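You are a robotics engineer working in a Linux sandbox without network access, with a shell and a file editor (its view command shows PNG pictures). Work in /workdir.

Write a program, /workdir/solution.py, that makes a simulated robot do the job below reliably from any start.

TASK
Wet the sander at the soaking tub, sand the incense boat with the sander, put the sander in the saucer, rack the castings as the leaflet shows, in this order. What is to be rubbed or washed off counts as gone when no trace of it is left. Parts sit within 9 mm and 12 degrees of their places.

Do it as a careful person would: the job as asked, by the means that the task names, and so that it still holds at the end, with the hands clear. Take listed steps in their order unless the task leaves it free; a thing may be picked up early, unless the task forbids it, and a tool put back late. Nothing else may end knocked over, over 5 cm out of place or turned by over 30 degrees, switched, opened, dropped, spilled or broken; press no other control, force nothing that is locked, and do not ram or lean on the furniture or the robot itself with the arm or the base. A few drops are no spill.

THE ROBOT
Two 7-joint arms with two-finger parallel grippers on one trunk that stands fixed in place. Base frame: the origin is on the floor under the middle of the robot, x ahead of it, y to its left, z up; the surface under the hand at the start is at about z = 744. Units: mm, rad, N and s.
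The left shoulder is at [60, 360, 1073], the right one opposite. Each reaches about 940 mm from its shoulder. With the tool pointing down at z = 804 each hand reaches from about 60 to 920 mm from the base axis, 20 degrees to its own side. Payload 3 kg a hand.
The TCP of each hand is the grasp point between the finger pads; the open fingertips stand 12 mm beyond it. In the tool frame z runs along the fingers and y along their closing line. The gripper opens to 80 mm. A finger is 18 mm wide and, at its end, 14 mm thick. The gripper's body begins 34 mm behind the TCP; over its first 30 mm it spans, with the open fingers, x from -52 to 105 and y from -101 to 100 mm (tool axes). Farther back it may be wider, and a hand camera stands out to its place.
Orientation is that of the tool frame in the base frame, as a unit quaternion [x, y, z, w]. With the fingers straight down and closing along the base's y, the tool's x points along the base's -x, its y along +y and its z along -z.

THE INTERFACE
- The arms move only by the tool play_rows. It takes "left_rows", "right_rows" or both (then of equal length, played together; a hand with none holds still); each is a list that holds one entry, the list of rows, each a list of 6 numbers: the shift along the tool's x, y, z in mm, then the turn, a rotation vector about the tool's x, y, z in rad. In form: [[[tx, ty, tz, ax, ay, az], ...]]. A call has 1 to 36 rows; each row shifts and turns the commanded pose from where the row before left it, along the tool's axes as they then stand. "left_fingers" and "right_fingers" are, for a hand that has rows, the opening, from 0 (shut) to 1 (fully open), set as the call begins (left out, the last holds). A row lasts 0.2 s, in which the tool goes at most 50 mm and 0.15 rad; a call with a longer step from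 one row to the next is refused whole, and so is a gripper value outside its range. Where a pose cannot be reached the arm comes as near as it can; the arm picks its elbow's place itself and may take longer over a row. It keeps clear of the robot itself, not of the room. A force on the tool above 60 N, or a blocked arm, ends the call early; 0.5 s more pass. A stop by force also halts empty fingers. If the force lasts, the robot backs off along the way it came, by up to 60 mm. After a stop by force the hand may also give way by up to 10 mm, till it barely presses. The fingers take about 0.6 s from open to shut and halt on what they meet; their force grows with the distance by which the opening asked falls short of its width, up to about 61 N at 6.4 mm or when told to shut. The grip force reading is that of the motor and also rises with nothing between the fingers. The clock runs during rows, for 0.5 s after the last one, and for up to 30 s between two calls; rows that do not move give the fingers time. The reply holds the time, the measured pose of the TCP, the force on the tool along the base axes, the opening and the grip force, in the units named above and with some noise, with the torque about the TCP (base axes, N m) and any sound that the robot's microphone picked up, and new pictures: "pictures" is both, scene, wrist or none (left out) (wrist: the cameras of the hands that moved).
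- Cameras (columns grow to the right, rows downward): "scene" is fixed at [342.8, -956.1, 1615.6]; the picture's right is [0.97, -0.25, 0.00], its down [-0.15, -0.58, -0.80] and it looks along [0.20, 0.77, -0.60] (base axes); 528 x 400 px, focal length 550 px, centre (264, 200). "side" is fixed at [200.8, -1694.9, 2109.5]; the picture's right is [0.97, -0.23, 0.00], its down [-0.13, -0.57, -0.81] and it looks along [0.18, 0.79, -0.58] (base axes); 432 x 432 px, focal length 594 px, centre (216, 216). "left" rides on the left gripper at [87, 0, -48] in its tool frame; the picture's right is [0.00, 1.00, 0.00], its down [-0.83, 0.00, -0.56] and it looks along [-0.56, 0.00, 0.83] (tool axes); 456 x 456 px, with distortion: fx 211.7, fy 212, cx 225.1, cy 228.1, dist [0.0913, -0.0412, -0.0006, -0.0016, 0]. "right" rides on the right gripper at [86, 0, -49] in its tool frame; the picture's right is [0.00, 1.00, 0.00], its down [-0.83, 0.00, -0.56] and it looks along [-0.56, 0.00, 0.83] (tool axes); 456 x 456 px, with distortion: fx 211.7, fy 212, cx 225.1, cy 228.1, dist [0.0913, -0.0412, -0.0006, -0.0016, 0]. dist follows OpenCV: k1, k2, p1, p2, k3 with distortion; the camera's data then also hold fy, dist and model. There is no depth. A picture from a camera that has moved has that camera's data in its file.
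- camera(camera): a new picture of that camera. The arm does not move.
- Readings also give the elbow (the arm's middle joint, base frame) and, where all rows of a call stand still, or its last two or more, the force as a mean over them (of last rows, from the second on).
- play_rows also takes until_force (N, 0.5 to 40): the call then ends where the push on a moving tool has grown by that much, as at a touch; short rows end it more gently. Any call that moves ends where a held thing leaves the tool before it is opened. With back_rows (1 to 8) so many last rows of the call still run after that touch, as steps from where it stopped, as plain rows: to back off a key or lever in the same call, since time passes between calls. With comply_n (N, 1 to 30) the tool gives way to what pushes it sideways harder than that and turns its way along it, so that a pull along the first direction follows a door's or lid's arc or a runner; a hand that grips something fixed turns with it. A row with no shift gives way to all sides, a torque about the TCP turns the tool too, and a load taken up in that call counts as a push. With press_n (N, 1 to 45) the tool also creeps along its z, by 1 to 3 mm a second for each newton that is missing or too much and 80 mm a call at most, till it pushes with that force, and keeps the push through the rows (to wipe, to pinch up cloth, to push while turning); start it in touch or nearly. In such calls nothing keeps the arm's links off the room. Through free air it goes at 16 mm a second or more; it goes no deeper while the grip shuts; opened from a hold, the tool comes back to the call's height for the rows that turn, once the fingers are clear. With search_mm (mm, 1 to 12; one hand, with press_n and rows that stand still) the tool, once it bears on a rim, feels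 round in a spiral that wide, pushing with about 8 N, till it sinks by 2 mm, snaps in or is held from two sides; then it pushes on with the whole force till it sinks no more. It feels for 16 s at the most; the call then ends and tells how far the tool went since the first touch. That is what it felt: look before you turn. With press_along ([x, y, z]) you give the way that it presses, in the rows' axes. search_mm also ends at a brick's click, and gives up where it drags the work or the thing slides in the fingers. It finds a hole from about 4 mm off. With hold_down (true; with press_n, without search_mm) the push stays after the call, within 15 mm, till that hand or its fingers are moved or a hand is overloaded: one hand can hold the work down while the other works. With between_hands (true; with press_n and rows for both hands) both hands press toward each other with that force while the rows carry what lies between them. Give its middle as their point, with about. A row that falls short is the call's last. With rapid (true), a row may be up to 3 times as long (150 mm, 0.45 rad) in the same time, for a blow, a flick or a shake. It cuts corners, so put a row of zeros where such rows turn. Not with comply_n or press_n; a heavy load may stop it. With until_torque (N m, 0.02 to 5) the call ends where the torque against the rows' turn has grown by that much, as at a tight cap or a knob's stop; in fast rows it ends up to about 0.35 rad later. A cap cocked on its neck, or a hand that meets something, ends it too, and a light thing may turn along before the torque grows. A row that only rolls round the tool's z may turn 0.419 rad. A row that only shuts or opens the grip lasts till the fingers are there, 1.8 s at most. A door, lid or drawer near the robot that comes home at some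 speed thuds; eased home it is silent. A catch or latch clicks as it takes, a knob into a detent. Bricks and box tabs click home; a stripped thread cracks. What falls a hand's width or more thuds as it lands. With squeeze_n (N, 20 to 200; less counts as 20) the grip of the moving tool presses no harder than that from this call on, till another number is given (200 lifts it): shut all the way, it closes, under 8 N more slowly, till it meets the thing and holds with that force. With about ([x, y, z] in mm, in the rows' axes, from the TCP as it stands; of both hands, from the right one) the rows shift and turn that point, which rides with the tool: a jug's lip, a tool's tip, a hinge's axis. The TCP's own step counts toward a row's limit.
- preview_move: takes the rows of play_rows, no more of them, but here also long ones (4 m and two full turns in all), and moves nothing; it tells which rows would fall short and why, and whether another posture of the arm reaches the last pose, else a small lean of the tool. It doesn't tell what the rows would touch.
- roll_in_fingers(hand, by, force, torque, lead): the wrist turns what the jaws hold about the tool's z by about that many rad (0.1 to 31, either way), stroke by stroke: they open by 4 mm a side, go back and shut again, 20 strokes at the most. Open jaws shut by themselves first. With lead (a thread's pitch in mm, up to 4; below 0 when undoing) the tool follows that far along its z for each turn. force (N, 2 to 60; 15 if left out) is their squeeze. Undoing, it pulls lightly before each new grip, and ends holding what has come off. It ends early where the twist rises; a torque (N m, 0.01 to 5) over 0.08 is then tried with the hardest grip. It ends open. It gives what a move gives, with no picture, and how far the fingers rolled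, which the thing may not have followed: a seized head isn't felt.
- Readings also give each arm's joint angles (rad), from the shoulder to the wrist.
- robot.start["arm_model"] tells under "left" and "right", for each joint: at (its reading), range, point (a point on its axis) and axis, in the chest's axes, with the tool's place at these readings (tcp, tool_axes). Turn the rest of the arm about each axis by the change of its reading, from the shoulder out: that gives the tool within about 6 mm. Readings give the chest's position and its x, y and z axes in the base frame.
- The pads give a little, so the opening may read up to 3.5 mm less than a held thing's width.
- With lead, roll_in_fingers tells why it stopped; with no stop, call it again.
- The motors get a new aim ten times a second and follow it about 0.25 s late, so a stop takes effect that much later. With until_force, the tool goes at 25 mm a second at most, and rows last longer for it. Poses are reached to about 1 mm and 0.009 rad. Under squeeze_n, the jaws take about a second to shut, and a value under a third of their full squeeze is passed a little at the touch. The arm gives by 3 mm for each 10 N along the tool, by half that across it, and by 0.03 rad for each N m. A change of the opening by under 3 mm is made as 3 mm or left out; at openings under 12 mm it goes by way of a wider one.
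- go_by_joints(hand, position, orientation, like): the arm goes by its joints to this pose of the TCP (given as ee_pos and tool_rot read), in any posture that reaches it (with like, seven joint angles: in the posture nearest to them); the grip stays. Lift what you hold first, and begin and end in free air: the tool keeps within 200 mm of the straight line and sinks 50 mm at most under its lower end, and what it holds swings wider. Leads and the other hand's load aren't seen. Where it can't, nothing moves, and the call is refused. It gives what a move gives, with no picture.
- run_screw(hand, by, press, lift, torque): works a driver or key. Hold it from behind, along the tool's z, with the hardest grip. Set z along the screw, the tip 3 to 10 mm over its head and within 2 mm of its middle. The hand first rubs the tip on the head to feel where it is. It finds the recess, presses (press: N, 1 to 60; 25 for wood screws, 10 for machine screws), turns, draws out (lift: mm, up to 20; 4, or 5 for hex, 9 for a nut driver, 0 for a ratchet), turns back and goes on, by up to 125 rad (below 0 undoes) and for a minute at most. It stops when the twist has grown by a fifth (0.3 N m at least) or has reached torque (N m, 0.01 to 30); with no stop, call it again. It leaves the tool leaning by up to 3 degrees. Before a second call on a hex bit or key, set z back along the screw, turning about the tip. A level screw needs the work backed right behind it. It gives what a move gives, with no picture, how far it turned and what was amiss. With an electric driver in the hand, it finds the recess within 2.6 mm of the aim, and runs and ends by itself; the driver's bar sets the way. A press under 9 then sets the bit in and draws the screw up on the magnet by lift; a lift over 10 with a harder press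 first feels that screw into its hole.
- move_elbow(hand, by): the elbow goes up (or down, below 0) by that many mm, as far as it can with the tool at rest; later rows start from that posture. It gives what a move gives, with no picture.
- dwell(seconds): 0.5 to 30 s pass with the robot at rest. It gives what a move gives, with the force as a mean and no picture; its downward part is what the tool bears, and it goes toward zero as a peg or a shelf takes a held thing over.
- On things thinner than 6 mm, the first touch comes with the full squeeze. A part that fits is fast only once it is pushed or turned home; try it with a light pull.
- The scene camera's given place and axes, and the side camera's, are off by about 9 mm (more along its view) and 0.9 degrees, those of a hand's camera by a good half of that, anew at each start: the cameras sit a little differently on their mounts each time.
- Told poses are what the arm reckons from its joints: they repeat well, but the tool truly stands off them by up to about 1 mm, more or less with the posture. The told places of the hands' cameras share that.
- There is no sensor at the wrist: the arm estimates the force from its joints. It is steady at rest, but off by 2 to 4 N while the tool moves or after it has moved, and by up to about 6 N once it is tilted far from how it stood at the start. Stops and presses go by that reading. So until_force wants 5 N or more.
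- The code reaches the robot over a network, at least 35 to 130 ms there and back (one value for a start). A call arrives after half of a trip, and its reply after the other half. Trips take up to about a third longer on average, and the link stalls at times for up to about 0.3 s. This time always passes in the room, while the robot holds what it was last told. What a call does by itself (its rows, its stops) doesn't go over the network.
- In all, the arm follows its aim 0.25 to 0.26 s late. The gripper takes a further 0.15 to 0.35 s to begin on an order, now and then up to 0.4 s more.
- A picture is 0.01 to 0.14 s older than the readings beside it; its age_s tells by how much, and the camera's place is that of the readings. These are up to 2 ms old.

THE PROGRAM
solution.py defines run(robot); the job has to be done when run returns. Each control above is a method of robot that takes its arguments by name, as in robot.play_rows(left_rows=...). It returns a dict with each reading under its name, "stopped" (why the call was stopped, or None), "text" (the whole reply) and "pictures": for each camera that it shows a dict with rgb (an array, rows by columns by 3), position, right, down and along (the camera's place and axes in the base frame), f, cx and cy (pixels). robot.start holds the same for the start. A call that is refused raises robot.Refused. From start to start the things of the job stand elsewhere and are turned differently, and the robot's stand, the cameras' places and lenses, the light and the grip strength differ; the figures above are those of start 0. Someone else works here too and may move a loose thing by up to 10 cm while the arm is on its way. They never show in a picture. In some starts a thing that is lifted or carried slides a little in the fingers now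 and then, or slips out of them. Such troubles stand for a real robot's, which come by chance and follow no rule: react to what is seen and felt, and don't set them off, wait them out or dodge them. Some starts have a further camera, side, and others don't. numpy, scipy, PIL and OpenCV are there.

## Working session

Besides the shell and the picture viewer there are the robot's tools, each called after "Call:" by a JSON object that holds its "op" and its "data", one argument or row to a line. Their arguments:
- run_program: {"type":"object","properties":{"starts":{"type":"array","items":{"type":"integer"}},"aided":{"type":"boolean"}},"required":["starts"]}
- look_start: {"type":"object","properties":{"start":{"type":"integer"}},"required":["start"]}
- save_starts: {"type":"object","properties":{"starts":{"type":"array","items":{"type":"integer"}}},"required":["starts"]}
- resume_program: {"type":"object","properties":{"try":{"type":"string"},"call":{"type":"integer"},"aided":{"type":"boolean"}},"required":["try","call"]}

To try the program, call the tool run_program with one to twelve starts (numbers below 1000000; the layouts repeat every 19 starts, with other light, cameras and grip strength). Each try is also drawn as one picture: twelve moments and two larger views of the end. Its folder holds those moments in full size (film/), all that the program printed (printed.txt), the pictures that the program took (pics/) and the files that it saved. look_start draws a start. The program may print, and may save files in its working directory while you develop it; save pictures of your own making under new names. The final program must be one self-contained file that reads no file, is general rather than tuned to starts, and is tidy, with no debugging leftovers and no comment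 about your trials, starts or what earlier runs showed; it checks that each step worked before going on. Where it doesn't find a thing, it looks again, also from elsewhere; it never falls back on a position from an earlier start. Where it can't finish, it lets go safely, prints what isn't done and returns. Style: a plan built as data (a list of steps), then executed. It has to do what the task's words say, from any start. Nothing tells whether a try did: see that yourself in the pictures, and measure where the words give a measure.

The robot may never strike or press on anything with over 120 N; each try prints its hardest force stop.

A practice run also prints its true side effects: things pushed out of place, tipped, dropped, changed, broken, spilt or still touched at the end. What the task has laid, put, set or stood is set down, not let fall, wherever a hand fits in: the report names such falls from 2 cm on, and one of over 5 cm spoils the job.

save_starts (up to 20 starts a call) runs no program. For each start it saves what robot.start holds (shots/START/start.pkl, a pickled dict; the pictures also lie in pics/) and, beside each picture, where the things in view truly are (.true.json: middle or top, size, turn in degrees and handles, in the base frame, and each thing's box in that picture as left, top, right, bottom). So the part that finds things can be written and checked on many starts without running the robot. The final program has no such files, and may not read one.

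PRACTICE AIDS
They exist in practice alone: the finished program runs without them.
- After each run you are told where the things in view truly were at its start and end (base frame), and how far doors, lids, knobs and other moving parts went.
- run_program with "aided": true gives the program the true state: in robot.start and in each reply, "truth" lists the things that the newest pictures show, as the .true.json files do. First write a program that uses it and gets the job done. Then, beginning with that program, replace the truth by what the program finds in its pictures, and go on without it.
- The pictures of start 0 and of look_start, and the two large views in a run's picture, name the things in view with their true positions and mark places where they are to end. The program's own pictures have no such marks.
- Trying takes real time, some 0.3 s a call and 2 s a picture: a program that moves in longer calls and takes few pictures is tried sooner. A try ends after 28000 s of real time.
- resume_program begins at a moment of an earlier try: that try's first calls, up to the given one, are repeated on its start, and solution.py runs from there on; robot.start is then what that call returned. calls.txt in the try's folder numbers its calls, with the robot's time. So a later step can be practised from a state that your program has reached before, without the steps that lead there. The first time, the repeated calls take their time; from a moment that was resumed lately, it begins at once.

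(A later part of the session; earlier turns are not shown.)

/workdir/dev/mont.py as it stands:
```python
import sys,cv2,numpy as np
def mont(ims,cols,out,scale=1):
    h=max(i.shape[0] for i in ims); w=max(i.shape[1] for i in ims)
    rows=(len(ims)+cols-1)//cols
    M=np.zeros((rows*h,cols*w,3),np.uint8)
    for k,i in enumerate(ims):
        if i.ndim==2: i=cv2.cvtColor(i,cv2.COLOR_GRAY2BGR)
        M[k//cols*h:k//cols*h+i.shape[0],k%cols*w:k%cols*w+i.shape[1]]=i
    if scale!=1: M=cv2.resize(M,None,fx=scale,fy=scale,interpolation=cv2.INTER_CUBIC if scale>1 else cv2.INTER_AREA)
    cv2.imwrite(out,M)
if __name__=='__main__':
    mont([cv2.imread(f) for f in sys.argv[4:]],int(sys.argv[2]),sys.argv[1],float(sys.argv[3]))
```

```bash
cd /workdir; cat src/f_bench.py src/g_sight.py
```

```text
# ---------------------------------------------------------------- the bench

Leg = namedtuple("Leg", "hand grasp target")
Station = namedtuple("Station", "hand frame hold sanding")
LEAFLET_ROOM = solid(ANY, on_leaflet(oblong(424, 301, 2)), block((-212, 212), (110,), (0, 267)))
WALL_BEHIND_LEAFLET = 100
HOLLOW = {"tub": (9, 0.37), "saucer": (6, 0.0)}
FLOORS = {"tub": TUB_FLOOR, "saucer": SAUCER_FLOOR, "drainer": RIBS}
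LEG_COST = 4


def standing_box(points):
    """The upright box with rounded corners around some points: its top's pose, half sizes and radius."""
    flat = cv2.convexHull(points[:, :2].astype(np.float32))
    middle, sizes, angle = cv2.minAreaRect(flat)
    radius = min(math.sqrt(max(sizes[0] * sizes[1] - cv2.contourArea(flat), 0) / (4 - PI)), min(sizes) / 2)
    return pose(*middle, points[:, 2].max(), angle * DEG), np.array(sizes) / 2, radius


class Bench:
    """What is known of the things on the bench, and what room they leave."""

    def __init__(self):
        self.level = 744.0
        self.places = {}
        self.border = None

    def mark_border(self):
        """The bench top is known to be there between the feet of the things."""
        points = np.vstack([apply(frame, SHAPES[name].solids[0].points) for name, frame in self.places.items()])
        self.border = ConvexHull(points[points[:, 2] < self.level + 6, :2])

    def beyond(self, points):
        return (points[..., :2] @ self.border.equations[:, :2].T + self.border.equations[:, 2]).max(-1)

    def under(self, point):
        """The thing that bears whatever stands at a point, if any, and the height at which it does."""
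        for name, floor in FLOORS.items():
            if name in self.places:
                x, y, _ = apply(inverse(self.places[name]), point[None])[0]
                outline = cv2.convexHull(SHAPES[name].solids[0].points[:, :2].astype(np.float32))
                if cv2.pointPolygonTest(outline, (x, y), False) > 0:
                    pocketed = name == "drainer" and math.dist((x, y), POCKET) < 5
                    return name, self.level + (POCKET_FLOOR if pocketed else floor)
        return None, self.level

    def room(self, *ignored):
        """A function that gives the least gap between sets of points and the things."""
        boxes = [(*standing_box(apply(frame, body.points)), HOLLOW.get(name)) for name, frame in self.places.items()
                 if name not in ignored + ("leaflet",) for body in SHAPES[name].solids]

        def gap(points):
            flat = points.reshape(-1, 3).astype(np.float32)
            least = np.full(len(flat), 60, np.float32)
            for top, half, radius, hollow in boxes:
                near = np.flatnonzero((flat[:, 2] < top[2, 3] + 60) & (np.abs(flat[:, 1] - top[1, 3]) < half.sum() + 60))
                x, y, z = apply(inverse(top), flat[near]).T
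                x, y = np.abs(x) - half[0] + radius, np.abs(y) - half[1] + radius
                aside = np.hypot(x.clip(0), y.clip(0)) + np.maximum(x, y).clip(None, 0) - radius
                if hollow:
                    aside = np.maximum(aside, -aside - hollow[0] + hollow[1] * z.clip(None, 0))
                distance = np.hypot(aside.clip(0), z.clip(0)) + np.maximum(aside, z).clip(None, 0)
                least[near] = np.minimum(least[near], distance)
            if "leaflet" in self.places:
                local = apply(inverse(self.places["leaflet"]), flat)
                sheet = (LEAFLET_ROOM.planes[:, :3] @ local.T + LEAFLET_ROOM.planes[:, 3:]).max(0)
                least = np.minimum(least, np.minimum(sheet - 3, WALL_BEHIND_LEAFLET - local[:, 1]))
            return least.reshape(points.shape[:-1]).min(-1)
        return gap

    def costs(self, frames, grasps, *ignored):
        """For each pose of a thing, each hand and each grasp: how awkward it is to hold it so."""
        gap, tools = self.room(*ignored), np.array([g.tool for g in grasps])
        bodies = apply(tools, HAND_POINTS)
        fingers = apply(tools, np.array([finger_points(g.width + FINGER_ROOM) for g in grasps]))
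        out = np.array([[strain(hand, frame @ tools) for hand in HANDS] for frame in frames])
        for frame, cost in zip(frames, out):
            able = np.isfinite(cost).any(0)
            if able.any():
                body = apply(frame, bodies[able])
                clear = np.minimum(gap(body), body[..., 2].min(-1) - self.level)
                unseen = (self.beyond(body[:, ::7]).max(-1) - 45).clip(0) / 40
                cost[:, able] += penalty(clear, 2, 15) + penalty(gap(apply(frame, fingers[able])), 1, 5) + unseen
        return out

    def free_spots(self, count, spacing, name, *ignored):
        """Points on the bench top with room for a thing, the roomiest first."""
        points = block(*(np.arange(a, b, 10) for a, b in zip(self.border.min_bound, self.border.max_bound)),
                       [self.level])
        gap = self.room(name, *ignored)
        ring = disc(SHAPES[name].solids[0].points[:, 1].max(), 0, sides=12)
        roomy = np.minimum(gap(points[:, None] + ring), -2 * self.beyond(points[:, None] + ring).max(-1) + 20)
        roomy[np.linalg.norm(points - self.places["tub"][:3, 3], axis=1) < TUB_RADIUS] = 0
        spots = []
        while len(spots) < count and roomy.max() > 12:
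            spots.append(points[roomy.argmax()])
            roomy[np.linalg.norm(points - spots[-1], axis=1) < spacing] = 0
        return spots

    def crowding(self, frames, name, *ignored):
        """The cost of leaving a thing at each of these poses."""
        points = apply(np.array(frames), outline_points(name))
        return penalty(self.room(name, *ignored)(points), 6, 12) + penalty(-self.beyond(points).max(-1), -10, 5)

    def stopovers(self, name):
        """Poses where a thing can be left in order to take it anew."""
        spots = self.free_spots(12, 55, name)
        if name in POTS:
            spots += list(apply(self.places["tub"], block((-30, 0, 30), (-30, 0, 30), [TUB_FLOOR])))
        symmetry = SHAPES[name].symmetry
        yaws = around(12) if symmetry == 1 else around(4) / symmetry if symmetry else [0]
        frames = [pose(*spot, yaw) for spot in spots for yaw in yaws]
        return [frame for frame, cost in zip(frames, self.crowding(frames, name)) if cost < np.inf]

    def route(self, name, start, goals, hands, held=None):
        """The first leg of the easiest way to one of the goals; `held` is a leg already begun."""
        grasps = GRASPS[name] + ([held.grasp] if held else [])
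        fee = np.array([[g.cost if hand in hands else np.inf for g in grasps] for hand in HANDS])
        risks = np.array([g.risk for g in grasps])
        if held:
            first = np.full(fee.shape, np.inf)
            first[HANDS.index(held.hand), -1], fee[:, -1] = 0, np.inf
        else:
            first = self.costs([start], grasps, name)[0] + fee

        def best(frames, onward):
            ways = np.linalg.norm(np.array(frames)[:, :2, 3] - start[:2, 3], axis=1)[:, None, None]
            total = first + onward + ways * (risks + 0.001)
            frame, hand, chosen = np.unravel_index(total.argmin(), total.shape)
            return total.min(), Leg(HANDS[hand], grasps[chosen], frames[frame])

        at_goals = self.costs(goals, grasps, name)
        cost, leg = best(goals, at_goals)
        stops = self.stopovers(name) if cost > 2.5 * LEG_COST else []
        if stops:
            at_stops, at_end = self.costs(stops, grasps, name), at_goals.min(0)
            stay = self.crowding(stops, name) + LEG_COST
            for _ in range(2):
                onward = at_stops + (stay + (at_stops + fee + 300 * risks + at_end).min((1, 2)))[:, None, None]
                at_end = np.minimum(at_end, onward.min(0))
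            cost, leg = best(goals + stops, np.concatenate([at_goals, onward]))
        if cost == np.inf:
            raise Setback(f"no hand can bring the {name} to its place")
        return leg

    def station_costs(self, frames, sander_hand, holds, sandings):
        """For each pose of the boat, each hold on it and each grasp of the sander: how awkward the work is."""
        sands, ignored = HANDS.index(sander_hand), ("boat", "sander")
        corners = [[frame @ pose(x, y, SHAPES["boat"].height) for frame in frames]
                   for x in (STROKE_NEAR, STROKE_FAR) for y in (STROKE_SIDE, -STROKE_SIDE)]
        holding = self.costs(frames, holds, *ignored)[:, 1 - sands] + [g.cost for g in holds]
        sanding = np.max([self.costs(each, sandings, *ignored)[:, sands] for each in corners], axis=0)
        gaps = self.room(*ignored)(apply(np.array(corners), outline_points("sander"))).min(0)
        across = np.array([frame[1, 0] * SIDE[sander_hand] for frame in frames])
        lying = penalty(gaps, 2, 5) + penalty(across, 0.4, 0.5) + self.crowding(frames, *ignored)
        return holding[:, :, None] + sanding[:, None] + [g.cost for g in sandings] + lying[:, None, None]

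    def dips(self):
        """The poses of the sander with its face under the water."""
        return variants(raised(self.places["tub"], WATER - 10), 24)

    def stations(self, hands, sandings):
        """Where the boat could lie for one of these hands to sand it while the other holds it, best first."""
        spots, options = self.free_spots(90, 22, "boat", "sander"), []
        for hand in hands:
            frames = [pose(*spot, SIDE[hand] * PI / 2 + turn * DEG) for spot in spots for turn in range(-60, 61, 15)]
            frames = [frame for frame, cost in zip(frames, self.crowding(frames, "boat", "sander")) if cost < np.inf]
            fetching = self.costs(self.dips(), sandings, "sander").min(0)[HANDS.index(hand)]
            if "sander" in self.places:
                taking = self.costs(variants(self.places["sander"], 2), sandings, "sander").min(0)
                fetching += taking[HANDS.index(hand)].clip(0, 2.5 * LEG_COST)
            if frames and fetching.min() < np.inf:
                in_the_way = (self.crowding(frames, "boat") - self.crowding(frames, "boat", "sander")).clip(0, 2)
                total = self.station_costs(frames, hand, HOLDS, sandings) + in_the_way[:, None, None] + fetching
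                options += [(total[i, j, k], Station(hand, frames[i], HOLDS[j], sandings[k]))
                            for i, j, k in np.argwhere(total < np.inf)]
        return [station for _, station in sorted(options, key=lambda option: option[0])]


# ---------------------------------------------------------------- finding things

SURE = 0.5
WORK_AREA = (np.array([280.0, -700.0]), np.array([1150.0, 600.0]))
CARRIED = ("sander", "boat") + POTS


def drift(name, a, b):
    """How far the outline of a thing moves between two poses, turns that leave it the same aside."""
    symmetry, change = SHAPES[name].symmetry, inverse(a) @ b
    turn = wrap(yaw_of(change), 2 * PI / symmetry) if symmetry else 0.0
    return np.linalg.norm(change[:3, 3]) + math.hypot(turn, tilt_of(change)) * span_of(SHAPES[name]) / 3


def best_of(results):
    return max(results, key=lambda result: result[-1])


def crusted(view, frame):
    """Whether crust shows on the rim of the boat's half toward +x: it is mottled and yellower than the rest."""
    run = np.linspace(0, 2 * BOAT_REACH + PI * 26, 156)
    along, angle = np.minimum(run, run[::-1]).clip(0, BOAT_REACH), ((run - BOAT_REACH) / 26).clip(0, PI)

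    def colours(*radii):
        points = np.array([np.c_[along + r * np.sin(angle), r * np.cos(angle), 0 * run] for r in radii])
        return view.sample(view.project(apply(raised(frame, SHAPES["boat"].height), points))).mean(0)

    rim, inside = colours(25, 25.7, 26.4), colours(14, 16, 18)
    mottle = np.abs(gaussian_filter1d(rim[:, 0], 0.8) - gaussian_filter1d(rim[:, 0], 2.2))
    yellow = rim[:, 2] - (inside[:, 2] + np.median(inside[:, 2])) / 2
    return np.any((np.median(mottle.reshape(6, -1), 1) > 0.005) & (np.median(yellow.reshape(6, -1), 1) > 0.022))


class Sight:
    """Keeps the places on the bench true to the pictures."""

    def __init__(self, bench):
        self.bench = bench
        self.views = {}

    def hider(self, name):
        """A function that tells which points of a thing are out of sight behind the others."""
        others = {other: frame for other, frame in self.bench.places.items() if other not in (name, "saucer")}
        tub = others.pop("tub", None)
        screens = [(body, frame) for other, frame in others.items() for body in SHAPES[other].solids]

        def hide(points, eye):
            out = hidden(points, eye, screens)
            if tub is None:
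                return out
            local = apply(inverse(tub), points)
            inside = np.hypot(local[:, 0], local[:, 1]) < TUB_RADIUS - 25
            ray = apply(inverse(tub), eye[None]) - local
            at_rim = local + ray * ((SHAPES["tub"].height - local[:, 2:]) / ray[:, 2:]).clip(0)
            sunk = (local[:, 2] < WATER + 2) | (np.hypot(at_rim[:, 0], at_rim[:, 1]) > TUB_RADIUS - 10)
            return out | np.where(inside, sunk, hidden(points, eye, [(SHAPES["tub"].solids[0], tub)]))
        return hide

    def rested(self, name, frame):
        """The pose with the thing standing on whatever is under it."""
        level = self.bench.under(frame[:3, 3])[1] if name in CARRIED else self.bench.level
        return pose(*frame[:2, 3], level, yaw_of(frame) if SHAPES[name].symmetry else 0.0)

    def search(self, name, views, area=WORK_AREA, freedom=FLAT):
        """The pose in an area that best explains the views, and how well it does."""
        shape, hide = SHAPES[name], self.hider(name)
        taken = [frame[:2, 3] for other, frame in self.bench.places.items() if other != name and other in CARRIED]
        levels = {self.bench.level, self.bench.level + (DECK if name in CARRIED else 0)}
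        guesses = []
        for view, level in itertools.product(views, levels):
            for guess in scan(view, shape, pose(z=level), *area, 3):
                guess = self.rested(name, guess)
                if abs(guess[2, 3] - level) < 6 and all(drift(name, guess, other) > 6 for other in guesses):
                    guesses.append(guess)
        if name in CARRIED:
            guesses = [guess for guess in guesses if all(math.dist(guess[:2, 3], xy) > 30 for xy in taken)]
        if not guesses:
            return None, 0.0
        slack = 3 + span_of(shape) / 40
        found = sorted((fit(views, shape, guess, freedom, (slack, slack / 2), hide) for guess in guesses),
                       key=lambda result: -result[1])
        finalists = [frame for frame, _ in found[:2]] + [found[0][0] @ pose(yaw=PI)]
        return best_of(fit(views, shape, frame, freedom, hide=hide) for frame in finalists)

    def note(self, name, frame, views):
        """Takes a new pose for a thing; what stood on it is taken to have moved along."""
        if name in FLOORS and drift(name, frame, self.bench.places.get(name, frame)) > 15:
            shift = frame @ inverse(self.bench.places[name])
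            for other in CARRIED:
                if other in self.bench.places and self.bench.under(self.bench.places[other][:3, 3])[0] == name:
                    self.bench.places[other] = shift @ self.bench.places[other]
        self.bench.places[name], self.views[name] = frame, views[-4:]

    def confirm(self, name, views):
        """Looks for a thing in fresh views, first where it should be and then around there."""
        shape, hide, known = SHAPES[name], self.hider(name), self.bench.places.get(name)
        if known is None:
            frame, score = self.search(name, views)
        else:
            frame, score = best_of(fit(views, shape, known, slacks=SLACKS[first:], hide=hide) for first in (0, 2))
            if score < SURE + 0.1 or drift(name, frame, known) > 6:
                rival = self.search(name, views, (known[:2, 3] - 150, known[:2, 3] + 150))
                frame, score = rival if rival[1] > score + 0.05 else (frame, score)
        if score < SURE:
            return False
        if known is not None and drift(name, frame, known) < 6 and name not in CARRIED:
            joint = fit(self.views[name] + views, shape, known, slacks=SLACKS[2:], hide=hide)[0]
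            if fit(views, shape, joint, slacks=(), hide=hide)[1] > 0.7 * score:
                frame, views = joint, self.views[name] + views
        self.note(name, self.rested(name, frame), views)
        return True

    def missing(self, view):
        """The things that ought to show well in a view and don't."""
        names = []
        for name, frame in self.bench.places.items():
            hide = self.hider(name)
            match = match_edges(view, SHAPES[name], frame, 1.5, hide)
            if match and match.share > 0.45 and math.dist(frame[:3, 3], view.told[:3, 3]) < 400:
                if fit([view], SHAPES[name], frame, slacks=SLACKS[2:], hide=hide)[1] < SURE - 0.15:
                    names.append(name)
        return names

    def take_stock(self, views):
        """Finds whatever shows in the views, and then refines the cameras and the bench's height."""
        places = self.bench.places
        if not places:
            frame, score = self.search("tub", views, freedom=np.diag([30, 30, 10, 0, 0, 0]))
            if score < SURE - 0.1:
                return
            self.bench.level, places["tub"] = frame[2, 3], frame
        for name in ("tub", "leaflet", "drainer", "saucer", "sander", "boat"):
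            known = fit(views, SHAPES[name], places[name], slacks=(), hide=self.hider(name))[1] if name in places else 0
            if known < SURE + 0.15:
                frame, score = self.search(name, views)
                if score > max(known, SURE - 0.1):
                    places[name] = self.rested(name, frame)
        area = (places["tub"][:2, 3] - 120, places["tub"][:2, 3] + 120)
        while missing := [name for name in POTS if name not in places]:
            name, frame, score = best_of((name, *self.search(name, views, area)) for name in missing)
            if score < SURE:
                break
            places[name] = frame
        for slack in (4, 3, 2, 1.5):
            self.bench.level += adjust(views, places, {name: self.hider(name) for name in places}, slack)
        places.update({name: self.rested(name, frame) for name, frame in places.items()})
        self.views = {name: sorted(views, key=lambda view: -math.dist(view.tool[:3, 3], frame[:3, 3]))[-4:]
                      for name, frame in places.items()}

    def in_hand(self, name, held, view):
        """The grasp as the hand's camera shows it; the held thing is then masked in the view."""
        frame = view.tool @ inverse(held.tool)
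        x, y, z = view.tool[:3, :3].T
        swing = np.r_[np.cross(y, frame[:3, 3] - view.tool[:3, 3]), y]
        freedom = np.c_[np.r_[8 * x, 0, 0, 0], np.r_[0.3 * y, 0, 0, 0], np.r_[8 * z, 0, 0, 0], 0.1 * swing]
        guesses = [view.tool @ pose(z=slid) @ turned(ry=swung) @ inverse(held.tool)
                   for slid in (0, 5, 10) for swung in (0, -0.15, 0.15, -0.3, 0.3)]
        results = [fit([view], SHAPES[name], guess, freedom, hide=self.hider(name)) for guess in guesses]
        frame, score = best_of([(results[0][0], results[0][1] + 0.04)] + results)
        view.cover([apply(frame, SHAPES[name].solids[0].points)])
        return held._replace(tool=inverse(frame) @ view.tool) if score > SURE - 0.1 else held
```

```bash
cd /workdir; cat src/h_job.py; cat dev/debug.py dev/build.sh
```

```text
# ---------------------------------------------------------------- handling

Load = namedtuple("Load", "name grasp")
PARKED = {hand: pointing(330, 430 * SIDE[hand], 1120) for hand in HANDS}
ABOVE_ALL = 105


class Handler:
    """Looking, taking, carrying and setting down."""

    def __init__(self, robot):
        self.arms, self.bench = Arms(robot), Bench()
        self.sight = Sight(self.bench)
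        self.loads = {}

    def holder_of(self, name):
        return next((hand for hand, load in self.loads.items() if load.name == name), None)

    def travel(self, hand, target, alone=True):
        """Goes to a pose in free air, over the things but no higher than needed."""
        if alone:
            self.park(OTHER[hand])
        start, gap = self.arms.tool(hand), self.bench.room()
        points = np.vstack([HAND_POINTS, finger_points(WIDE_OPEN)])
        if hand in self.loads:
            name, held = self.loads[hand]
            points = np.vstack([points, apply(inverse(held.tool), outline_points(name))])
        for level in min(start[2, 3], target[2, 3]) + np.arange(0, 260, 10):
            ends = [raised(end, max(level - end[2, 3], 0)) for end in (start, target)]
            swept = apply(np.array(ends[:1] + course(hand, *ends, 8)), points)
            if gap(swept).min() > 17 and swept[..., 2].min() > self.bench.level + 20:
                break
        self.arms.move(hand, *ends, target, pace=20 if hand in self.loads else 35)
        self.arms.lift_elbow(hand)

    def park(self, hand):
        if apart(self.arms.tool(hand), PARKED[hand])[0] > 30:
            self.rise(hand, ABOVE_ALL + 40)
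            self.travel(hand, PARKED[hand], alone=False)
            self.arms.unwind(hand)

    def rise(self, hand, height):
        tool = self.arms.tool(hand)
        if tool[2, 3] < self.bench.level + height - 3:
            self.arms.move(hand, raised(tool, self.bench.level + height - tool[2, 3]))

    def look(self, hand):
        view = self.arms.view(hand)
        if hand in self.loads:
            name, held = self.loads[hand]
            if self.arms.opening(hand) < held.width - 5:
                raise Setback(f"the {name} slipped out of the fingers")
            self.loads[hand] = Load(name, self.sight.in_hand(name, held, view))
        return view

    def lookout(self, hand, point, height, turn=0.0, lean=0.0):
        """The tool's pose for a view of a point from above it, or from as near as the arm reaches."""
        toward = bearing(hand, point)
        tool = pointing(*point[:2], self.bench.level + height, toward + turn, lean)
        gap = self.bench.room()
        for _ in range(50):
            if strain(hand, tool) < 2 and gap(apply(tool, HAND_POINTS)) > 25:
                break
            tool = pose(-10 * math.cos(toward), -10 * math.sin(toward), 2) @ tool
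        return tool

    def look_at(self, hand, *where):
        self.travel(hand, self.lookout(hand, *where))
        return self.look(hand)

    def nearest_hand(self, point):
        return min(HANDS, key=lambda hand: math.dist(point[:2], SHOULDERS[hand][:2]) + 200 * (hand in self.loads)
                   + 0.3 * math.dist(point[:2], self.arms.tool(hand)[:2, 3]))

    def seek(self, name):
        """Looks for a thing from several sides, first where it was and then all over the bench."""
        views = []
        known = [self.bench.places[name][:2, 3]] * 3 if name in self.bench.places else []
        for point, turn in zip(known + [(600, 250), (600, 0), (600, -200), (600, -400)], itertools.cycle((0, 1, -1))):
            views.append(self.look_at(self.nearest_hand(point), point, 160 + 20 * len(views), turn))
            if self.sight.confirm(name, views):
                return
        self.bench.places.pop(name, None)
        if not self.sight.confirm(name, views):
            raise Setback(f"the {name} is nowhere to be seen")

    def observe(self, hand, *names):
        """Makes sure where some things are, and that the others in the hand's view have not been moved."""
        view = self.look(hand)
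        for name in dict.fromkeys(self.sight.missing(view) + list(names)):
            known = self.bench.places[name]
            if not self.sight.confirm(name, [view]):
                self.seek(name)
            if name not in names and drift(name, known, self.bench.places[name]) > 6:
                raise Setback(f"the {name} is not where it was")
        return view

    def take(self, hand, name, chosen):
        """Grips a thing after a last look at it; tells whether it still lay fit for that grasp."""
        planned = self.bench.places[name]
        height = max(55, self.bench.level + ABOVE_ALL + 5 - (planned @ chosen.tool)[2, 3])
        self.travel(hand, raised(planned @ chosen.tool, height))
        self.observe(hand, name)
        frame = self.bench.places[name]
        distance, angle = apart(frame, planned)
        if distance > 12 or angle > 0.3 or self.bench.costs([frame], [chosen], name)[0, HANDS.index(hand), 0] == np.inf:
            return False
        self.travel(hand, raised(frame @ chosen.tool, height))
        self.arms.fingers(hand, chosen.width + FINGER_ROOM)
        if self.arms.feel(hand, frame @ chosen.tool) and apart(self.arms.tool(hand), frame @ chosen.tool)[0] > 3:
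            raise Setback(f"the {hand} hand met something on its way down to the {name}")
        self.arms.fingers(hand, 0)
        if abs(self.arms.opening(hand) - chosen.width + 1) > 3.5:
            raise Setback(f"the {hand} hand did not close on the {name} as it should")
        self.loads[hand] = Load(name, chosen._replace(tool=inverse(frame) @ self.arms.tool(hand)))
        del self.bench.places[name]
        return True

    def let_go(self, hand):
        """Opens the fingers a little, draws the hand up and opens them fully."""
        if hand in self.loads:
            name, held = self.loads.pop(hand)
            self.sight.note(name, self.sight.rested(name, self.arms.tool(hand) @ inverse(held.tool)), [])
        self.arms.fingers(hand, self.arms.opening(hand) + FINGER_ROOM)
        self.rise(hand, ABOVE_ALL + 35)
        self.arms.fingers(hand, WIDE_OPEN)

    def lower(self, hand, frame):
        """Lowers the load to a pose until it touches; gives how far above that pose it did."""
        tool = frame @ self.loads[hand].grasp.tool
        if not (self.arms.feel(hand, raised(tool, 8)) or self.arms.feel(hand, raised(tool, -10), pace=1.5)):
            raise Setback(f"nothing bears the {self.loads[hand].name} where it was to be set")
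        return self.arms.tool(hand)[2, 3] - tool[2, 3]

    def set_down(self, hand, target):
        """Sets the load down after a last look at its place; tells whether the place was still there."""
        name = self.loads[hand].name
        base = self.bench.under(target[:3, 3])[0]
        height = self.bench.level + ABOVE_ALL - target[2, 3] if base in ("drainer", "saucer") else 30
        self.travel(hand, raised(target, height) @ self.loads[hand].grasp.tool)
        if base in ("drainer", "saucer"):
            seat = inverse(self.bench.places[base]) @ target
            self.observe(hand, base)
            if drift(name, self.bench.places[base] @ seat, target) > 5:
                return False
            target = self.bench.places[base] @ seat
        else:
            self.observe(hand)
        self.travel(hand, raised(target, height) @ self.loads[hand].grasp.tool)
        if self.lower(hand, target) > 12:
            raise Setback(f"the {name} met something on its way down")
        self.let_go(hand)
        self.observe(hand, name)
        return True

    def carry(self, name, goals, within):
        """Brings a thing to one of the poses that `goals` gives, by way of the bench if need be."""
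        for _ in range(7):
            hand = self.holder_of(name)
            hands = [each for each in HANDS if each == hand or each not in self.loads]
            if hand:
                held = self.loads[hand].grasp
                start = self.arms.tool(hand) @ inverse(held.tool)
                self.set_down(hand, self.bench.route(name, start, goals(), hands, Leg(hand, held, None)).target)
            elif name not in self.bench.places:
                self.seek(name)
            elif any(drift(name, self.bench.places[name], goal) < within for goal in goals()):
                return
            else:
                leg = self.bench.route(name, self.bench.places[name], goals(), hands)
                if self.take(leg.hand, name, leg.grasp):
                    self.set_down(leg.hand, leg.target)
        raise Setback(f"the {name} did not get to its place")

    def recover(self):
        """Gets both hands into free air after a setback and finds what they may have lost."""
        for hand in sorted(HANDS, key=lambda hand: -self.arms.tool(hand)[2, 3]):
            self.arms.play(hand, [STILL] * 3)
            load = self.loads.get(hand)
            if load and self.arms.opening(hand) > load.grasp.width - 5:
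                self.rise(hand, ABOVE_ALL + load.grasp.tool[2, 3])
            else:
                self.let_go(hand)


# ---------------------------------------------------------------- the job

SEATS = {
    "sander": ("saucer", pose(z=SAUCER_FLOOR), 2),
    "boat": ("drainer", pose(*POCKET, POCKET_FLOOR), 1),
    "taper pot": ("drainer", pose(*PEGS[0][:2], RIBS), 16),
    "second taper pot": ("drainer", pose(*PEGS[1][:2], RIBS), 16),
    "cube pot": ("drainer", pose(*PEGS[2][:2], RIBS), 4),
    "six-sided pot": ("drainer", pose(*PEGS[3][:2], RIBS), 6),
}
SANDING_FORCE, SANDING_ROUNDS, STAYS_WET = 10, 3, 40
WAY_IN = [(140, 0, 105), (100, 0, 70), (60, 0, 70), (STROKE_FAR, 0, 30)]


def over(station, x, y, z):
    """The sanding hand's pose with the middle of the sander's face so far along, across and above the rim."""
    return station.frame @ pose(x, y, SHAPES["boat"].height + z) @ station.sanding.tool


class Job(Handler):
    """The steps of the job.  Each may be called again after a setback."""

    def __init__(self, robot):
        super().__init__(robot)
        self.station = None
        self.cramped = []
        self.rough = {0.0: SANDING_ROUNDS, PI: SANDING_ROUNDS}
        self.wetted = -np.inf

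    def survey(self):
        """Calibrates both hand cameras and finds every thing."""
        views = []
        for hand, y in (("right", -200), ("left", 70)):
            toward = bearing(hand, (600, y))
            own = [self.look_at(hand, (x, y + aside * SIDE[hand]), height, turn * DEG - toward / 2, lean * DEG)
                   for x, aside, height, turn, lean in ((560, 90, 345, 0, 15), (570, 0, 240, -65, 0),
                                                        (600, 0, 220, 0, 25), (510, 0, 200, 0, -15),
                                                        (570, 0, 240, 65, 0))]
            self.arms.mounts[hand][:] = mount_from_features(own)
            views += [view.remasked() for view in own]
        self.bench.places.clear()
        self.sight.take_stock(views)
        for hand, name, height, turn in (("left", "tub", 180, 0), ("left", "boat", 140, 0), ("right", "boat", 140, 0),
                                         ("right", "drainer", 150, -1), ("right", "saucer", 140, 0)):
            if name in self.bench.places:
                views.append(self.look_at(hand, self.bench.places[name][:2, 3], height, turn))
        self.sight.take_stock(views)
        for name in SHAPES:
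            if name not in self.bench.places:
                self.seek(name)
        self.bench.mark_border()

    def suits(self, station):
        """Whether there is room to work at a station."""
        if any(drift("boat", station.frame, frame) < 30 for frame in self.cramped):
            return False
        return self.bench.station_costs([station.frame], station.hand, [station.hold], [station.sanding]).min() < np.inf

    def choose_station(self):
        """Keeps the station if it still suits, else the grasp on the sander if that is possible."""
        def candidates():
            if self.station:
                yield self.station
            if self.holder_of("sander"):
                yield from self.bench.stations([self.station.hand], [self.station.sanding])
            yield from self.bench.stations(HANDS, SANDING_GRASPS)
            raise Setback("there is no room to sand the boat")

        self.station = next(filter(self.suits, candidates()))

    def boat_goals(self):
        return [self.station.frame @ pose(yaw=end) for end in self.rough]

    def lay_out(self):
        """Lays the boat where there is room for two hands, unless the sander still lies there."""
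        self.choose_station()
        if self.bench.crowding([self.station.frame], "boat")[0] < np.inf:
            self.carry("boat", self.boat_goals, 6)

    def fetch_sander(self):
        """Takes the sander as the sanding needs it, anew if it has shifted in the fingers."""
        self.choose_station()
        hand, sanding = self.station.hand, self.station.sanding
        ways = [sanding._replace(tool=pose(yaw=yaw) @ sanding.tool) for yaw in around(2)]

        def costs(frames):
            return self.bench.costs(frames, ways, "sander")[:, HANDS.index(hand)]

        for _ in range(5):
            holder = self.holder_of("sander")
            if holder == hand:
                distance, angle = min(apart(self.loads[hand].grasp.tool, way.tool) for way in ways)
                if distance < 5 and angle < 5 * DEG:
                    return
            if not holder and "sander" not in self.bench.places:
                self.seek("sander")
            if not holder and costs([self.bench.places["sander"]]).min() < np.inf:
                self.take(hand, "sander", ways[costs([self.bench.places["sander"]]).argmin()])
            else:
                stops = self.bench.stopovers("sander")
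                total = costs(stops).min(1) + self.bench.crowding(stops, "sander")
                self.carry("sander", lambda: list(itertools.compress(stops, total < total.min() + 2)), 6)
        raise Setback("the sander could not be taken")

    def wet(self):
        """Holds the sander's face under the water for a moment."""
        for _ in range(3):
            self.fetch_sander()
            hand = self.station.hand
            dips, held = self.bench.dips(), self.loads[hand].grasp
            dip = dips[self.bench.costs(dips, [held])[:, HANDS.index(hand), 0].argmin()]
            self.travel(hand, raised(dip, ABOVE_ALL) @ held.tool)
            self.observe(hand, "tub")
            if drift("tub", dip, self.bench.dips()[0]) < 4:
                break
        self.travel(hand, raised(dip, ABOVE_ALL) @ self.loads[hand].grasp.tool)
        if self.arms.feel(hand, dip @ self.loads[hand].grasp.tool):
            raise Setback("the sander met something on its way into the water")
        self.arms.play(hand, [STILL] * 12)
        self.arms.move(hand, raised(self.arms.tool(hand), 40))
        self.arms.play(hand, [STILL] * 5)
        self.wetted = self.arms.readings["t"]

    def sand_half(self, end):
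        """With the boat held at one end, rubs the sander along both rims of the other half."""
        hand, holder, hold = self.station.hand, OTHER[self.station.hand], self.station.hold
        if not self.take(holder, "boat", hold._replace(tool=pose(yaw=end) @ hold.tool)):
            return
        station = self.station._replace(frame=self.sight.rested("boat", self.arms.tool(holder) @ inverse(hold.tool)))
        self.bench.places["boat"] = station.frame @ pose(yaw=end)
        del self.loads[holder]
        way_in = [over(station, *point) for point in WAY_IN]
        self.cramped.append(station.frame)
        self.travel(hand, way_in[0], alone=False)
        self.arms.move(hand, *way_in)
        for side in (STROKE_SIDE, -STROKE_SIDE) * 2:
            self.arms.move(hand, over(station, STROKE_FAR, side, 15))
            if not self.arms.feel(hand, over(station, STROKE_FAR, side, -8), pace=2):
                raise Setback("the sander did not meet the boat")
            for _ in range(2):
                self.arms.rub(hand, station.frame[:3, 0] * (STROKE_NEAR - STROKE_FAR), SANDING_FORCE)
            self.arms.move(hand, over(station, STROKE_FAR, side, 15))
        self.arms.move(hand, *way_in[::-1])
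        self.park(hand)
        self.cramped.pop()
        self.let_go(holder)
        self.observe(holder, "boat")
        self.rough[end] -= 1
        if self.smooth(holder, end):
            del self.rough[end]
        elif self.rough[end] <= 0:
            print("Not sure: one half of the boat's rim still looks stained after repeated sanding.")
            del self.rough[end]

    def smooth(self, hand, end):
        """Whether a close look shows one half of the boat's rim free of crust."""
        point = (self.bench.places["boat"] @ pose(yaw=end) @ pose(20))[:2, 3]
        for turn in (0, -SIDE[hand]):
            view = self.look_at(hand, point, ABOVE_ALL, turn)
            if self.sight.confirm("boat", [view]):
                return not crusted(view, self.bench.places["boat"] @ pose(yaw=end))
        return False

    def sand(self):
        """Sands each half of the boat until it is smooth, and keeps the sander wet."""
        while self.rough:
            self.fetch_sander()
            self.carry("boat", self.boat_goals, 6)
            if self.arms.readings["t"] > self.wetted + STAYS_WET:
                self.wet()
            else:
                self.sand_half(min(self.rough, key=lambda end: drift("boat", self.bench.places["boat"],
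                                                                     self.station.frame @ pose(yaw=end))))

    def put(self, name):
        """Puts a thing in its seat on another, turned any of the ways that look the same."""
        base, seat, ways = SEATS[name]
        self.carry(name, lambda: variants(self.bench.places[base] @ seat, ways), 6)

    def check(self):
        """Looks at the saucer and the drainer once more and puts right what is out of its seat."""
        for base in ("saucer", "drainer"):
            point = self.bench.places[base][:2, 3]
            hand = self.nearest_hand(point)
            self.travel(hand, self.lookout(hand, point, 170))
            self.observe(hand, base, *(name for name in SEATS if SEATS[name][0] == base))
        for name in SEATS:
            self.put(name)

    def withdraw(self):
        """Sets down whatever the hands still hold and draws them back."""
        for hand, (name, held) in list(self.loads.items()):
            stops = [self.sight.rested(name, self.arms.tool(hand) @ inverse(held.tool))] + self.bench.stopovers(name)
            costs = self.bench.costs(stops, [held], name)[:, HANDS.index(hand), 0] + self.bench.crowding(stops, name)
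            self.travel(hand, raised(stops[costs.argmin()], 30) @ held.tool)
            self.lower(hand, stops[costs.argmin()])
            self.let_go(hand)
        for hand in HANDS:
            self.park(hand)


Step = namedtuple("Step", "words action arguments", defaults=[()])

PLAN = [
    Step("look over the bench", Job.survey),
    Step("lay the boat ready", Job.lay_out),
    Step("wet the sander at the soaking tub", Job.wet),
    Step("sand the incense boat", Job.sand),
    Step("put the sander in the saucer", Job.put, ["sander"]),
    Step("rack the incense boat", Job.put, ["boat"]),
    Step("rack a taper pot", Job.put, ["taper pot"]),
    Step("rack the other taper pot", Job.put, ["second taper pot"]),
    Step("rack the cube pot", Job.put, ["cube pot"]),
    Step("rack the six-sided pot", Job.put, ["six-sided pot"]),
    Step("check that all is in its place", Job.check),
    Step("draw the hands back", Job.withdraw),
]


def carry_out(job, step, attempts=8):
    """Tries a step until it works and tells whether it did."""
    for attempt in range(attempts):
        try:
            if attempt:
                job.recover()
            step.action(job, *step.arguments)
            return True
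        except (Setback, job.arms.robot.Refused) as trouble:
            print(f"{step.words}: {trouble}")
    return False


def run(robot):
    job = Job(robot)
    for number, step in enumerate(PLAN):
        if not carry_out(job, step):
            for last in (Step("free the hands", Job.recover), PLAN[-1]):
                carry_out(job, last)
            print("Not done:", "; ".join(left.words for left in PLAN[number:-1] or PLAN[-1:]))
            return
    print("The job is done.")


# ======== development only
import pickle, time, traceback
_NAMES={'soaking tub':'tub','incense boat':'boat','peg drainer':'drainer','drainer leaflet':'leaflet'}
_S={'t':0,'truth':[],'n':0,'pic':0}
def _fm(f): return f"({f[0,3]:.1f},{f[1,3]:.1f},{f[2,3]:.1f},{yaw_of(f)/DEG:.0f})"
_LOG=[]
def _log(*a): _LOG.append(' '.join(map(str,(f"[{_S['n']} t{_S['t']:.0f}]",)+a)))
_print=print
def print(*a,**k): _print(f"[{_S['n']}]",*a,**k); _log('PRINT',*a)
def _err(name,f):
    c=[t for t in _S['truth'] if 'centre' in t and _NAMES.get(t['name'],t['name'])==name.replace('second ','')]
    if not c or f is None: return ''
    mid=apply(f,np.array([[0,0,SHAPES[name].height/2]]))[0]
    t=min(c,key=lambda t:math.dist(t['centre'],mid)); sy=SHAPES[name].symmetry
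    return f"err {np.round(mid-t['centre'],1).tolist()} {wrap(yaw_of(f)-t['yaw']*DEG,2*PI/sy)/DEG if sy else 0:.1f} tilt {t['tilt']}"
class _Rec:
    def __init__(s,r): s.r=r; s.start=r.start; s.Refused=r.Refused; s.log=[]
    def __getattr__(s,k):
        def f(**kw):
            _S['n']+=1
            out=getattr(s.r,k)(**kw); s.log.append((k,kw,{a:b for a,b in out.items() if a!='pictures'}))
            _S['t']=out.get('t',_S['t'])
            if k=='camera': _S['truth']=out.get('truth',[])
            if out.get('stopped') and 'until_force' not in kw: _log('STOP',out['stopped'][:200])
            elif out.get('stopped') and 'force on the tool changed' not in out['stopped']: _log('STOP',out['stopped'][:200])
            if 'sound' in out.get('text',''): _log('SOUND',[l for l in out['text'].split('\n') if 'sound' in l])
            return out
        return f
def _wrap(cls,name,after=None,before=None):
    old=getattr(cls,name)
    def new(self,*a,**k):
        if before: before(self,*a,**k)
        out=old(self,*a,**k)
        if after: after(self,out,*a,**k)
        return out
    setattr(cls,name,new)
def _conf(s,out,name,views):
    f=s.bench.places.get(name)
    _log('  confirm',name,out,f is not None and _fm(f),f is not None and round(fit(views,SHAPES[name],f,slacks=(),hide=s.hider(name))[1],2),_err(name,f))
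    _S.setdefault('seen',[]).append((_S['n'],name,views[-1],dict(s.bench.places)))
_wrap(Sight,'confirm',_conf)
_wrap(Sight,'search',lambda s,out,name,*a,**k:_S.get('stock') and _log('    search',name,out[0] is not None and _fm(out[0]),round(out[1],2)))
def _stock(s,out,views):
    _log('stock level',round(s.bench.level,1),*[f"{n[:5]}{_fm(f)}{fit(views,SHAPES[n],f,slacks=(),hide=s.hider(n))[1]:.2f}" for n,f in s.bench.places.items()]); _S['stock']=len(views)>10
    _log('mounts',np.round(views[0].mount,1),np.round(views[5].mount,1))
_wrap(Sight,'take_stock',_stock)
def _inh(s,out,name,held,view):
    d=inverse(held.tool)@out.tool
    _log('  in hand',name,'kept' if out is held else '',np.round(d[:3,3],1).tolist(),round(math.asin(d[0,2])/DEG,1),_err(name,view.tool@inverse(out.tool)))
    _S.setdefault('seen',[]).append((_S['n'],name,view,{name:view.tool@inverse(out.tool)}))
_wrap(Sight,'in_hand',_inh)
_wrap(Handler,'take',lambda s,out,h,n,g:_log('  took',out,s.arms.opening(h)),lambda s,h,n,g:_log('take',h,n,f"w{g.width} z{g.tool[2,3]-SHAPES[n].height:.0f} l{math.asin(g.tool[2,0])/DEG:.0f}"))
_wrap(Handler,'set_down',None,lambda s,h,t:_log('set down',h,_fm(t)))
_wrap(Handler,'lower',lambda s,out,h,f:_log('  lowered',round(out,1),s.arms.readings[h+'_force']))
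def _st(s,out):
    out=s.station
    if _S.get('st') is not out: _log('station',out.hand,_fm(out.frame),[round(math.asin(g.tool[2,0])/DEG) for g in out[2:]]); _S['st']=out
_wrap(Job,'choose_station',_st)
_wrap(Job,'sand_half',lambda s,out,end:_log('sanded',round(end)),lambda s,end:_log('sand half',round(end)))
_wrap(Job,'smooth',lambda s,out,h,end:_log('smooth',out))
_run=run
def run(robot):
    rec=_Rec(robot)
    try: _run(rec)
    except Exception: traceback.print_exc(file=__import__('sys').stdout)
    _log('end cpu',round(time.process_time())); open('log.txt','w').write('\n'.join(_LOG)+'\n')
    pickle.dump(({a:b for a,b in robot.start.items() if a!='pictures'},rec.log),open('log.pkl','wb'))
#!/bin/bash
cd /workdir; cat src/*.py > solution.py
[ "$1" = final ] || cat dev/debug.py >> solution.py
python3 -m pyflakes solution.py 2>/dev/null | head; python3 -c "import solution"; wc -l solution.py
```

```bash
cd /workdir; ls runs | tail -12; cat dev/lg.sh dev/t7.py dev/replay.py dev/lib.py; cat runs/022_start9/log.txt | head -60
```

```text
019_start7
019_start8
020_start3
021_start6
022_start1
022_start11
022_start12
022_start13
022_start6
022_start7
022_start8
022_start9
#!/bin/bash
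# lg.sh RUN a b : log lines between calls
awk -v a=$2 -v b=$3 '{n=substr($1,2)+0; if(n>=a&&n<=b) print substr($0,1,170)}' /workdir/runs/${1/_/_start}/log.txt
from lib import *
import re
def bench_from(run,upto=1e9):
    B=Bench(); 
    for l in open(f'/workdir/runs/{run}/log.txt'):
        if int(re.match(r'\[(\d+)',l).group(1))>upto: break
        if 'stock level' in l:
            B.level=float(l.split()[4])
            for n,x,y,z,w in re.findall(r' ([a-z][a-z -]{2,4})\((.*?),(.*?),(.*?),(.*?)\)',l):
                B.places[[k for k in SHAPES if k.startswith(n)][0]]=pose(float(x),float(y),float(z),float(w)*DEG)
            B.mark_border()
        m=re.search(r'confirm (.*?) True \((.*?),(.*?),(.*?),(.*?)\)',l)
        if m: n,x,y,z,w=m.groups(); B.places[n]=pose(float(x),float(y),float(z),float(w)*DEG)
    return B
if __name__=='__main__':
    B=bench_from('011_start3'); n='cube pot'
    for c in (B.costs([B.places[n]],GRASPS[n],n)[0],B.costs([B.places['drainer']@pose(0,47,RIBS)],GRASPS[n],n)[0]):
        print(c.reshape(2,4,20).round(0))
import sys,pickle,io,contextlib
sys.path.insert(0,'/workdir/dev')
from lib import *
import json,re,os
def rundir(run): return sorted(glob.glob(f'/workdir/runs/{run}') or glob.glob(f'/workdir/runs/{run.replace("_","_start")}') or glob.glob(f'/workdir/runs/{run}*'))[0]
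def picfile(d,i):
    ns=[int(l.split()[0]) for l in open(d+'/calls.txt') if l.strip().endswith('camera')]
    return [f for f in sorted(glob.glob(d+'/pics/*.png'),key=lambda f:int(f.split('/')[-1].split('_')[0])) if '/000_' not in f][ns.index(i)]
def picture(d,i):
    f=picfile(d,i); p=json.load(open(f[:-3]+'json')); p['rgb']=np.ascontiguousarray(cv2.imread(f)[...,::-1]); return p
class Lazy(dict):
    def __init__(s,mk): s.mk=mk
    def __missing__(s,i): s[i]=s.mk(i); return s[i]
def load(run):
    d=rundir(run); txt=open(d+'/log.txt' if os.path.exists(d+'/log.txt') else d+'/printed.txt').read()
    start,log=pickle.load(open(d+'/log.pkl','rb')) if os.path.exists(d+'/log.pkl') else (None,None)
    m=re.findall(r'mounts \[(.*?)\] \[(.*?)\]',txt)[-1]
    M={'right':np.array(m[0].split(),float),'left':np.array(m[1].split(),float)}
    def mk(i):
        h=picfile(d,i).split('_')[-1][:-4]; p=picture(d,i)
        if log:
            last=[o for k,kw,o in log[:i] if 'left_ee_pos' in o][-1]; v=View(p,M[h],tool_of(last,h),last[h+'_gripper_width']); v.truth=log[i-1][2].get('truth',[])
        else:
            v=View(p,M[h],np.eye(4),80); v.tool=v.told@inverse(np.array([[0,-.826,-.563,87],[1,0,0,0],[0,-.563,.826,-48],[0,0,0,1]])); v.remasked()
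        v.hand=h; return v
    C=[(int(a),n,pose(float(x),float(y),float(z),float(w)*DEG)) for a,n,x,y,z,w in re.findall(r'\[(\d+) t\d+\]\s+confirm (.*?) True \((.*?),(.*?),(.*?),(.*?)\)',txt)]
    return Lazy(mk),C,log
def calls(run,a,b):
    start,log=pickle.load(open(rundir(run)+'/log.pkl','rb'))
    for i,(k,kw,out) in enumerate(log,1):
        if a<=i<=b:
            if k!='play_rows': print(i,k,kw); continue
            h='left' if 'left_rows' in kw else 'right'
            print(i,h[0],len(kw[h+'_rows'][0]),{x[-7:]:np.round(y,2).tolist() for x,y in kw.items() if 'rows' not in x and 'along' not in x},out['t'],out[h+'_ee_pos'],out[h+'_force'],out[h+'_gripper_width'],(out['stopped'] or '')[:90],[l.split('arm can: ')[-1][:260] for l in out['text'].split('\n') if not l.startswith(('left_','right_','left joints','right joints','chest','t:','stopped','done'))] or '',out[h+'_joint angles'] if 'reach' in out['text'] else '')
if __name__=='__main__': calls(sys.argv[1],int(sys.argv[2]),int(sys.argv[3]))
import sys,pickle,glob,time
sys.path.insert(0,'/workdir/dev')
exec(compile(''.join(open(f).read() for f in sorted(glob.glob('/workdir/src/*.py'))),'/workdir/solution.py','exec'))
from mont import mont
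np.set_printoptions(precision=2,suppress=True,linewidth=170)
NAMES={'soaking tub':'tub','incense boat':'boat','peg drainer':'drainer','drainer leaflet':'leaflet'}
def true_places(tr):
    out={}
    for t in tr:
        n=NAMES.get(t['name'],t['name'])
        if 'centre' not in t or n not in SHAPES: continue
        if n in out: n='second taper pot'
        out[n]=pose(*t['centre'][:2],t['foot_top_z'][0],t['yaw']*DEG)
    return out
def tool_of(read,h):
    T=np.eye(4); T[:3,:3]=Rotation.from_quat(read[h+'_tool_rot']).as_matrix(); T[:3,3]=read[h+'_ee_pos']; return T
def overlay(view,places,k=2,hiders=None):
    im=cv2.resize(view.rgb[...,::-1],None,fx=k,fy=k,interpolation=cv2.INTER_CUBIC)
    for n,f in places.items():
        m=match_edges(view,SHAPES[n],f,1.5,hiders[n] if hiders else None)
        if m is None: continue
        for p,o,s in zip(m.pixels,m.offsets,m.strengths):
            q=((p+.5)*k-.5)*16
            cv2.circle(im,(int(q[0]),int(q[1])),12 if k<3 else 18,(0,255,0) if s>.5 and abs(o)<1.5 else (0,0,255),-1,cv2.LINE_AA,4)
    return im
def dataset(s,mounts=None):
    D=pickle.load(open(f'/workdir/runs/009_start{s}/data.pkl','rb'))
    M=mounts or {h:np.zeros(6) for h in HANDS}
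    def mk():
        V=[]
        for v in D['views']:
            w=View(v['pic'],M[v['hand']],tool_of(v['read'],v['hand']),80); w.hand=v['hand']; w.tag=v['tag']; V.append(w)
        return V
    V=mk()
    if not mounts:
        for h in HANDS: M[h][:]=mount_from_features([v for v in V if v.hand==h][:5])
        V=mk()
    return V,M,true_places(D['start']['truth'])
def hider(places,name,T):
    def hide(points,eye):
        out=hidden(points,eye,[(b,f) for n,f in places.items() if n!=name and n not in HOLLOW for b in SHAPES[n].solids])
        if name in POTS: out|=points[:,2]<T+WATER+2
        elif name!='tub': out|=hidden(points,eye,[(SHAPES['tub'].solids[0],places['tub'])])
        return out
    return hide
[23 t48] stock level 741.4 tub(685.6,30.3,741.4,0)0.77 leafl(956.1,-292.3,741.4,-93)0.93 drain(701.9,-482.7,741.4,-97)0.78 sauce(534.5,-356.8,741.4,-93)0.74 sande(581.0,-213.6,741.4,-21)0.83 boat(734.5,-294.3,741.4,-3)0.77 taper(739.6,87.9,745.4,0)0.85 cube (626.8,84.2,745.4,-93)0.85 six-s(630.4,-28.4,745.4,27)0.81 secon(743.0,-25.0,745.4,0)0.78
[23 t48] mounts [  7.4  -1.5 -10.5  -5.    5.7  -2.3] [ 0.8  1.2  2.7  0.5 -1.1  4.8]
[35 t108] stock level 741.6 tub(685.2,30.4,741.6,0)0.78 leafl(956.6,-292.0,741.6,-93)0.90 drain(702.2,-482.2,741.6,-97)0.79 sauce(535.1,-357.5,741.6,-93)0.74 sande(581.4,-213.9,741.6,-21)0.85 boat(735.0,-294.3,741.6,-3)0.77 taper(739.7,88.2,745.6,0)0.82 cube (626.8,84.4,745.6,-93)0.84 six-s(630.4,-28.4,745.6,27)0.78 secon(743.2,-24.9,745.6,0)0.77
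[35 t108] mounts [  6.9  -1.2 -11.   -4.7   7.   -3.3] [ 0.6  1.2  1.9  0.9 -0.3  4.1]
[35 t108] station right (594.5,-261.2,741.6,-60) [-26, -14]
[35 t108] take right sander w41 z-9 l-14
[38 t120]   confirm sander True (580.8,-213.4,741.6,-21) 0.88 err [-1.2, 0.6, 0.6] 0.1 tilt 0
[42 t130]   took True 40.2
[44 t137]   in hand sander  [0.8, 0.2, -0.1] -0.9 err [0.9, 0.9, -0.1] 0.0 tilt 1
[44 t137]   confirm tub True (685.4,30.5,741.6,0) 0.65 err [-0.6, 0.5, 0.1] 0.0 tilt 0
[49 t150] PRINT sand the incense boat: no hand can bring the boat to its place
[54 t157] PRINT sand the incense boat: no hand can bring the boat to its place
[58 t163] PRINT sand the incense boat: no hand can bring the boat to its place
[62 t169] PRINT sand the incense boat: no hand can bring the boat to its place
[66 t175] PRINT sand the incense boat: no hand can bring the boat to its place
[70 t182] PRINT sand the incense boat: no hand can bring the boat to its place
[74 t188] PRINT sand the incense boat: no hand can bring the boat to its place
[78 t194] PRINT sand the incense boat: no hand can bring the boat to its place
[86 t210]   lowered 0.6 [-0.1, -0.2, 1.4]
[91 t221] PRINT Not done: sand the incense boat; put the sander in the saucer; rack the incense boat; rack a taper pot; rack the other taper pot; rack the cube pot; rack the six-sided pot; check that all is in its place
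[91 t221] end cpu 75
```

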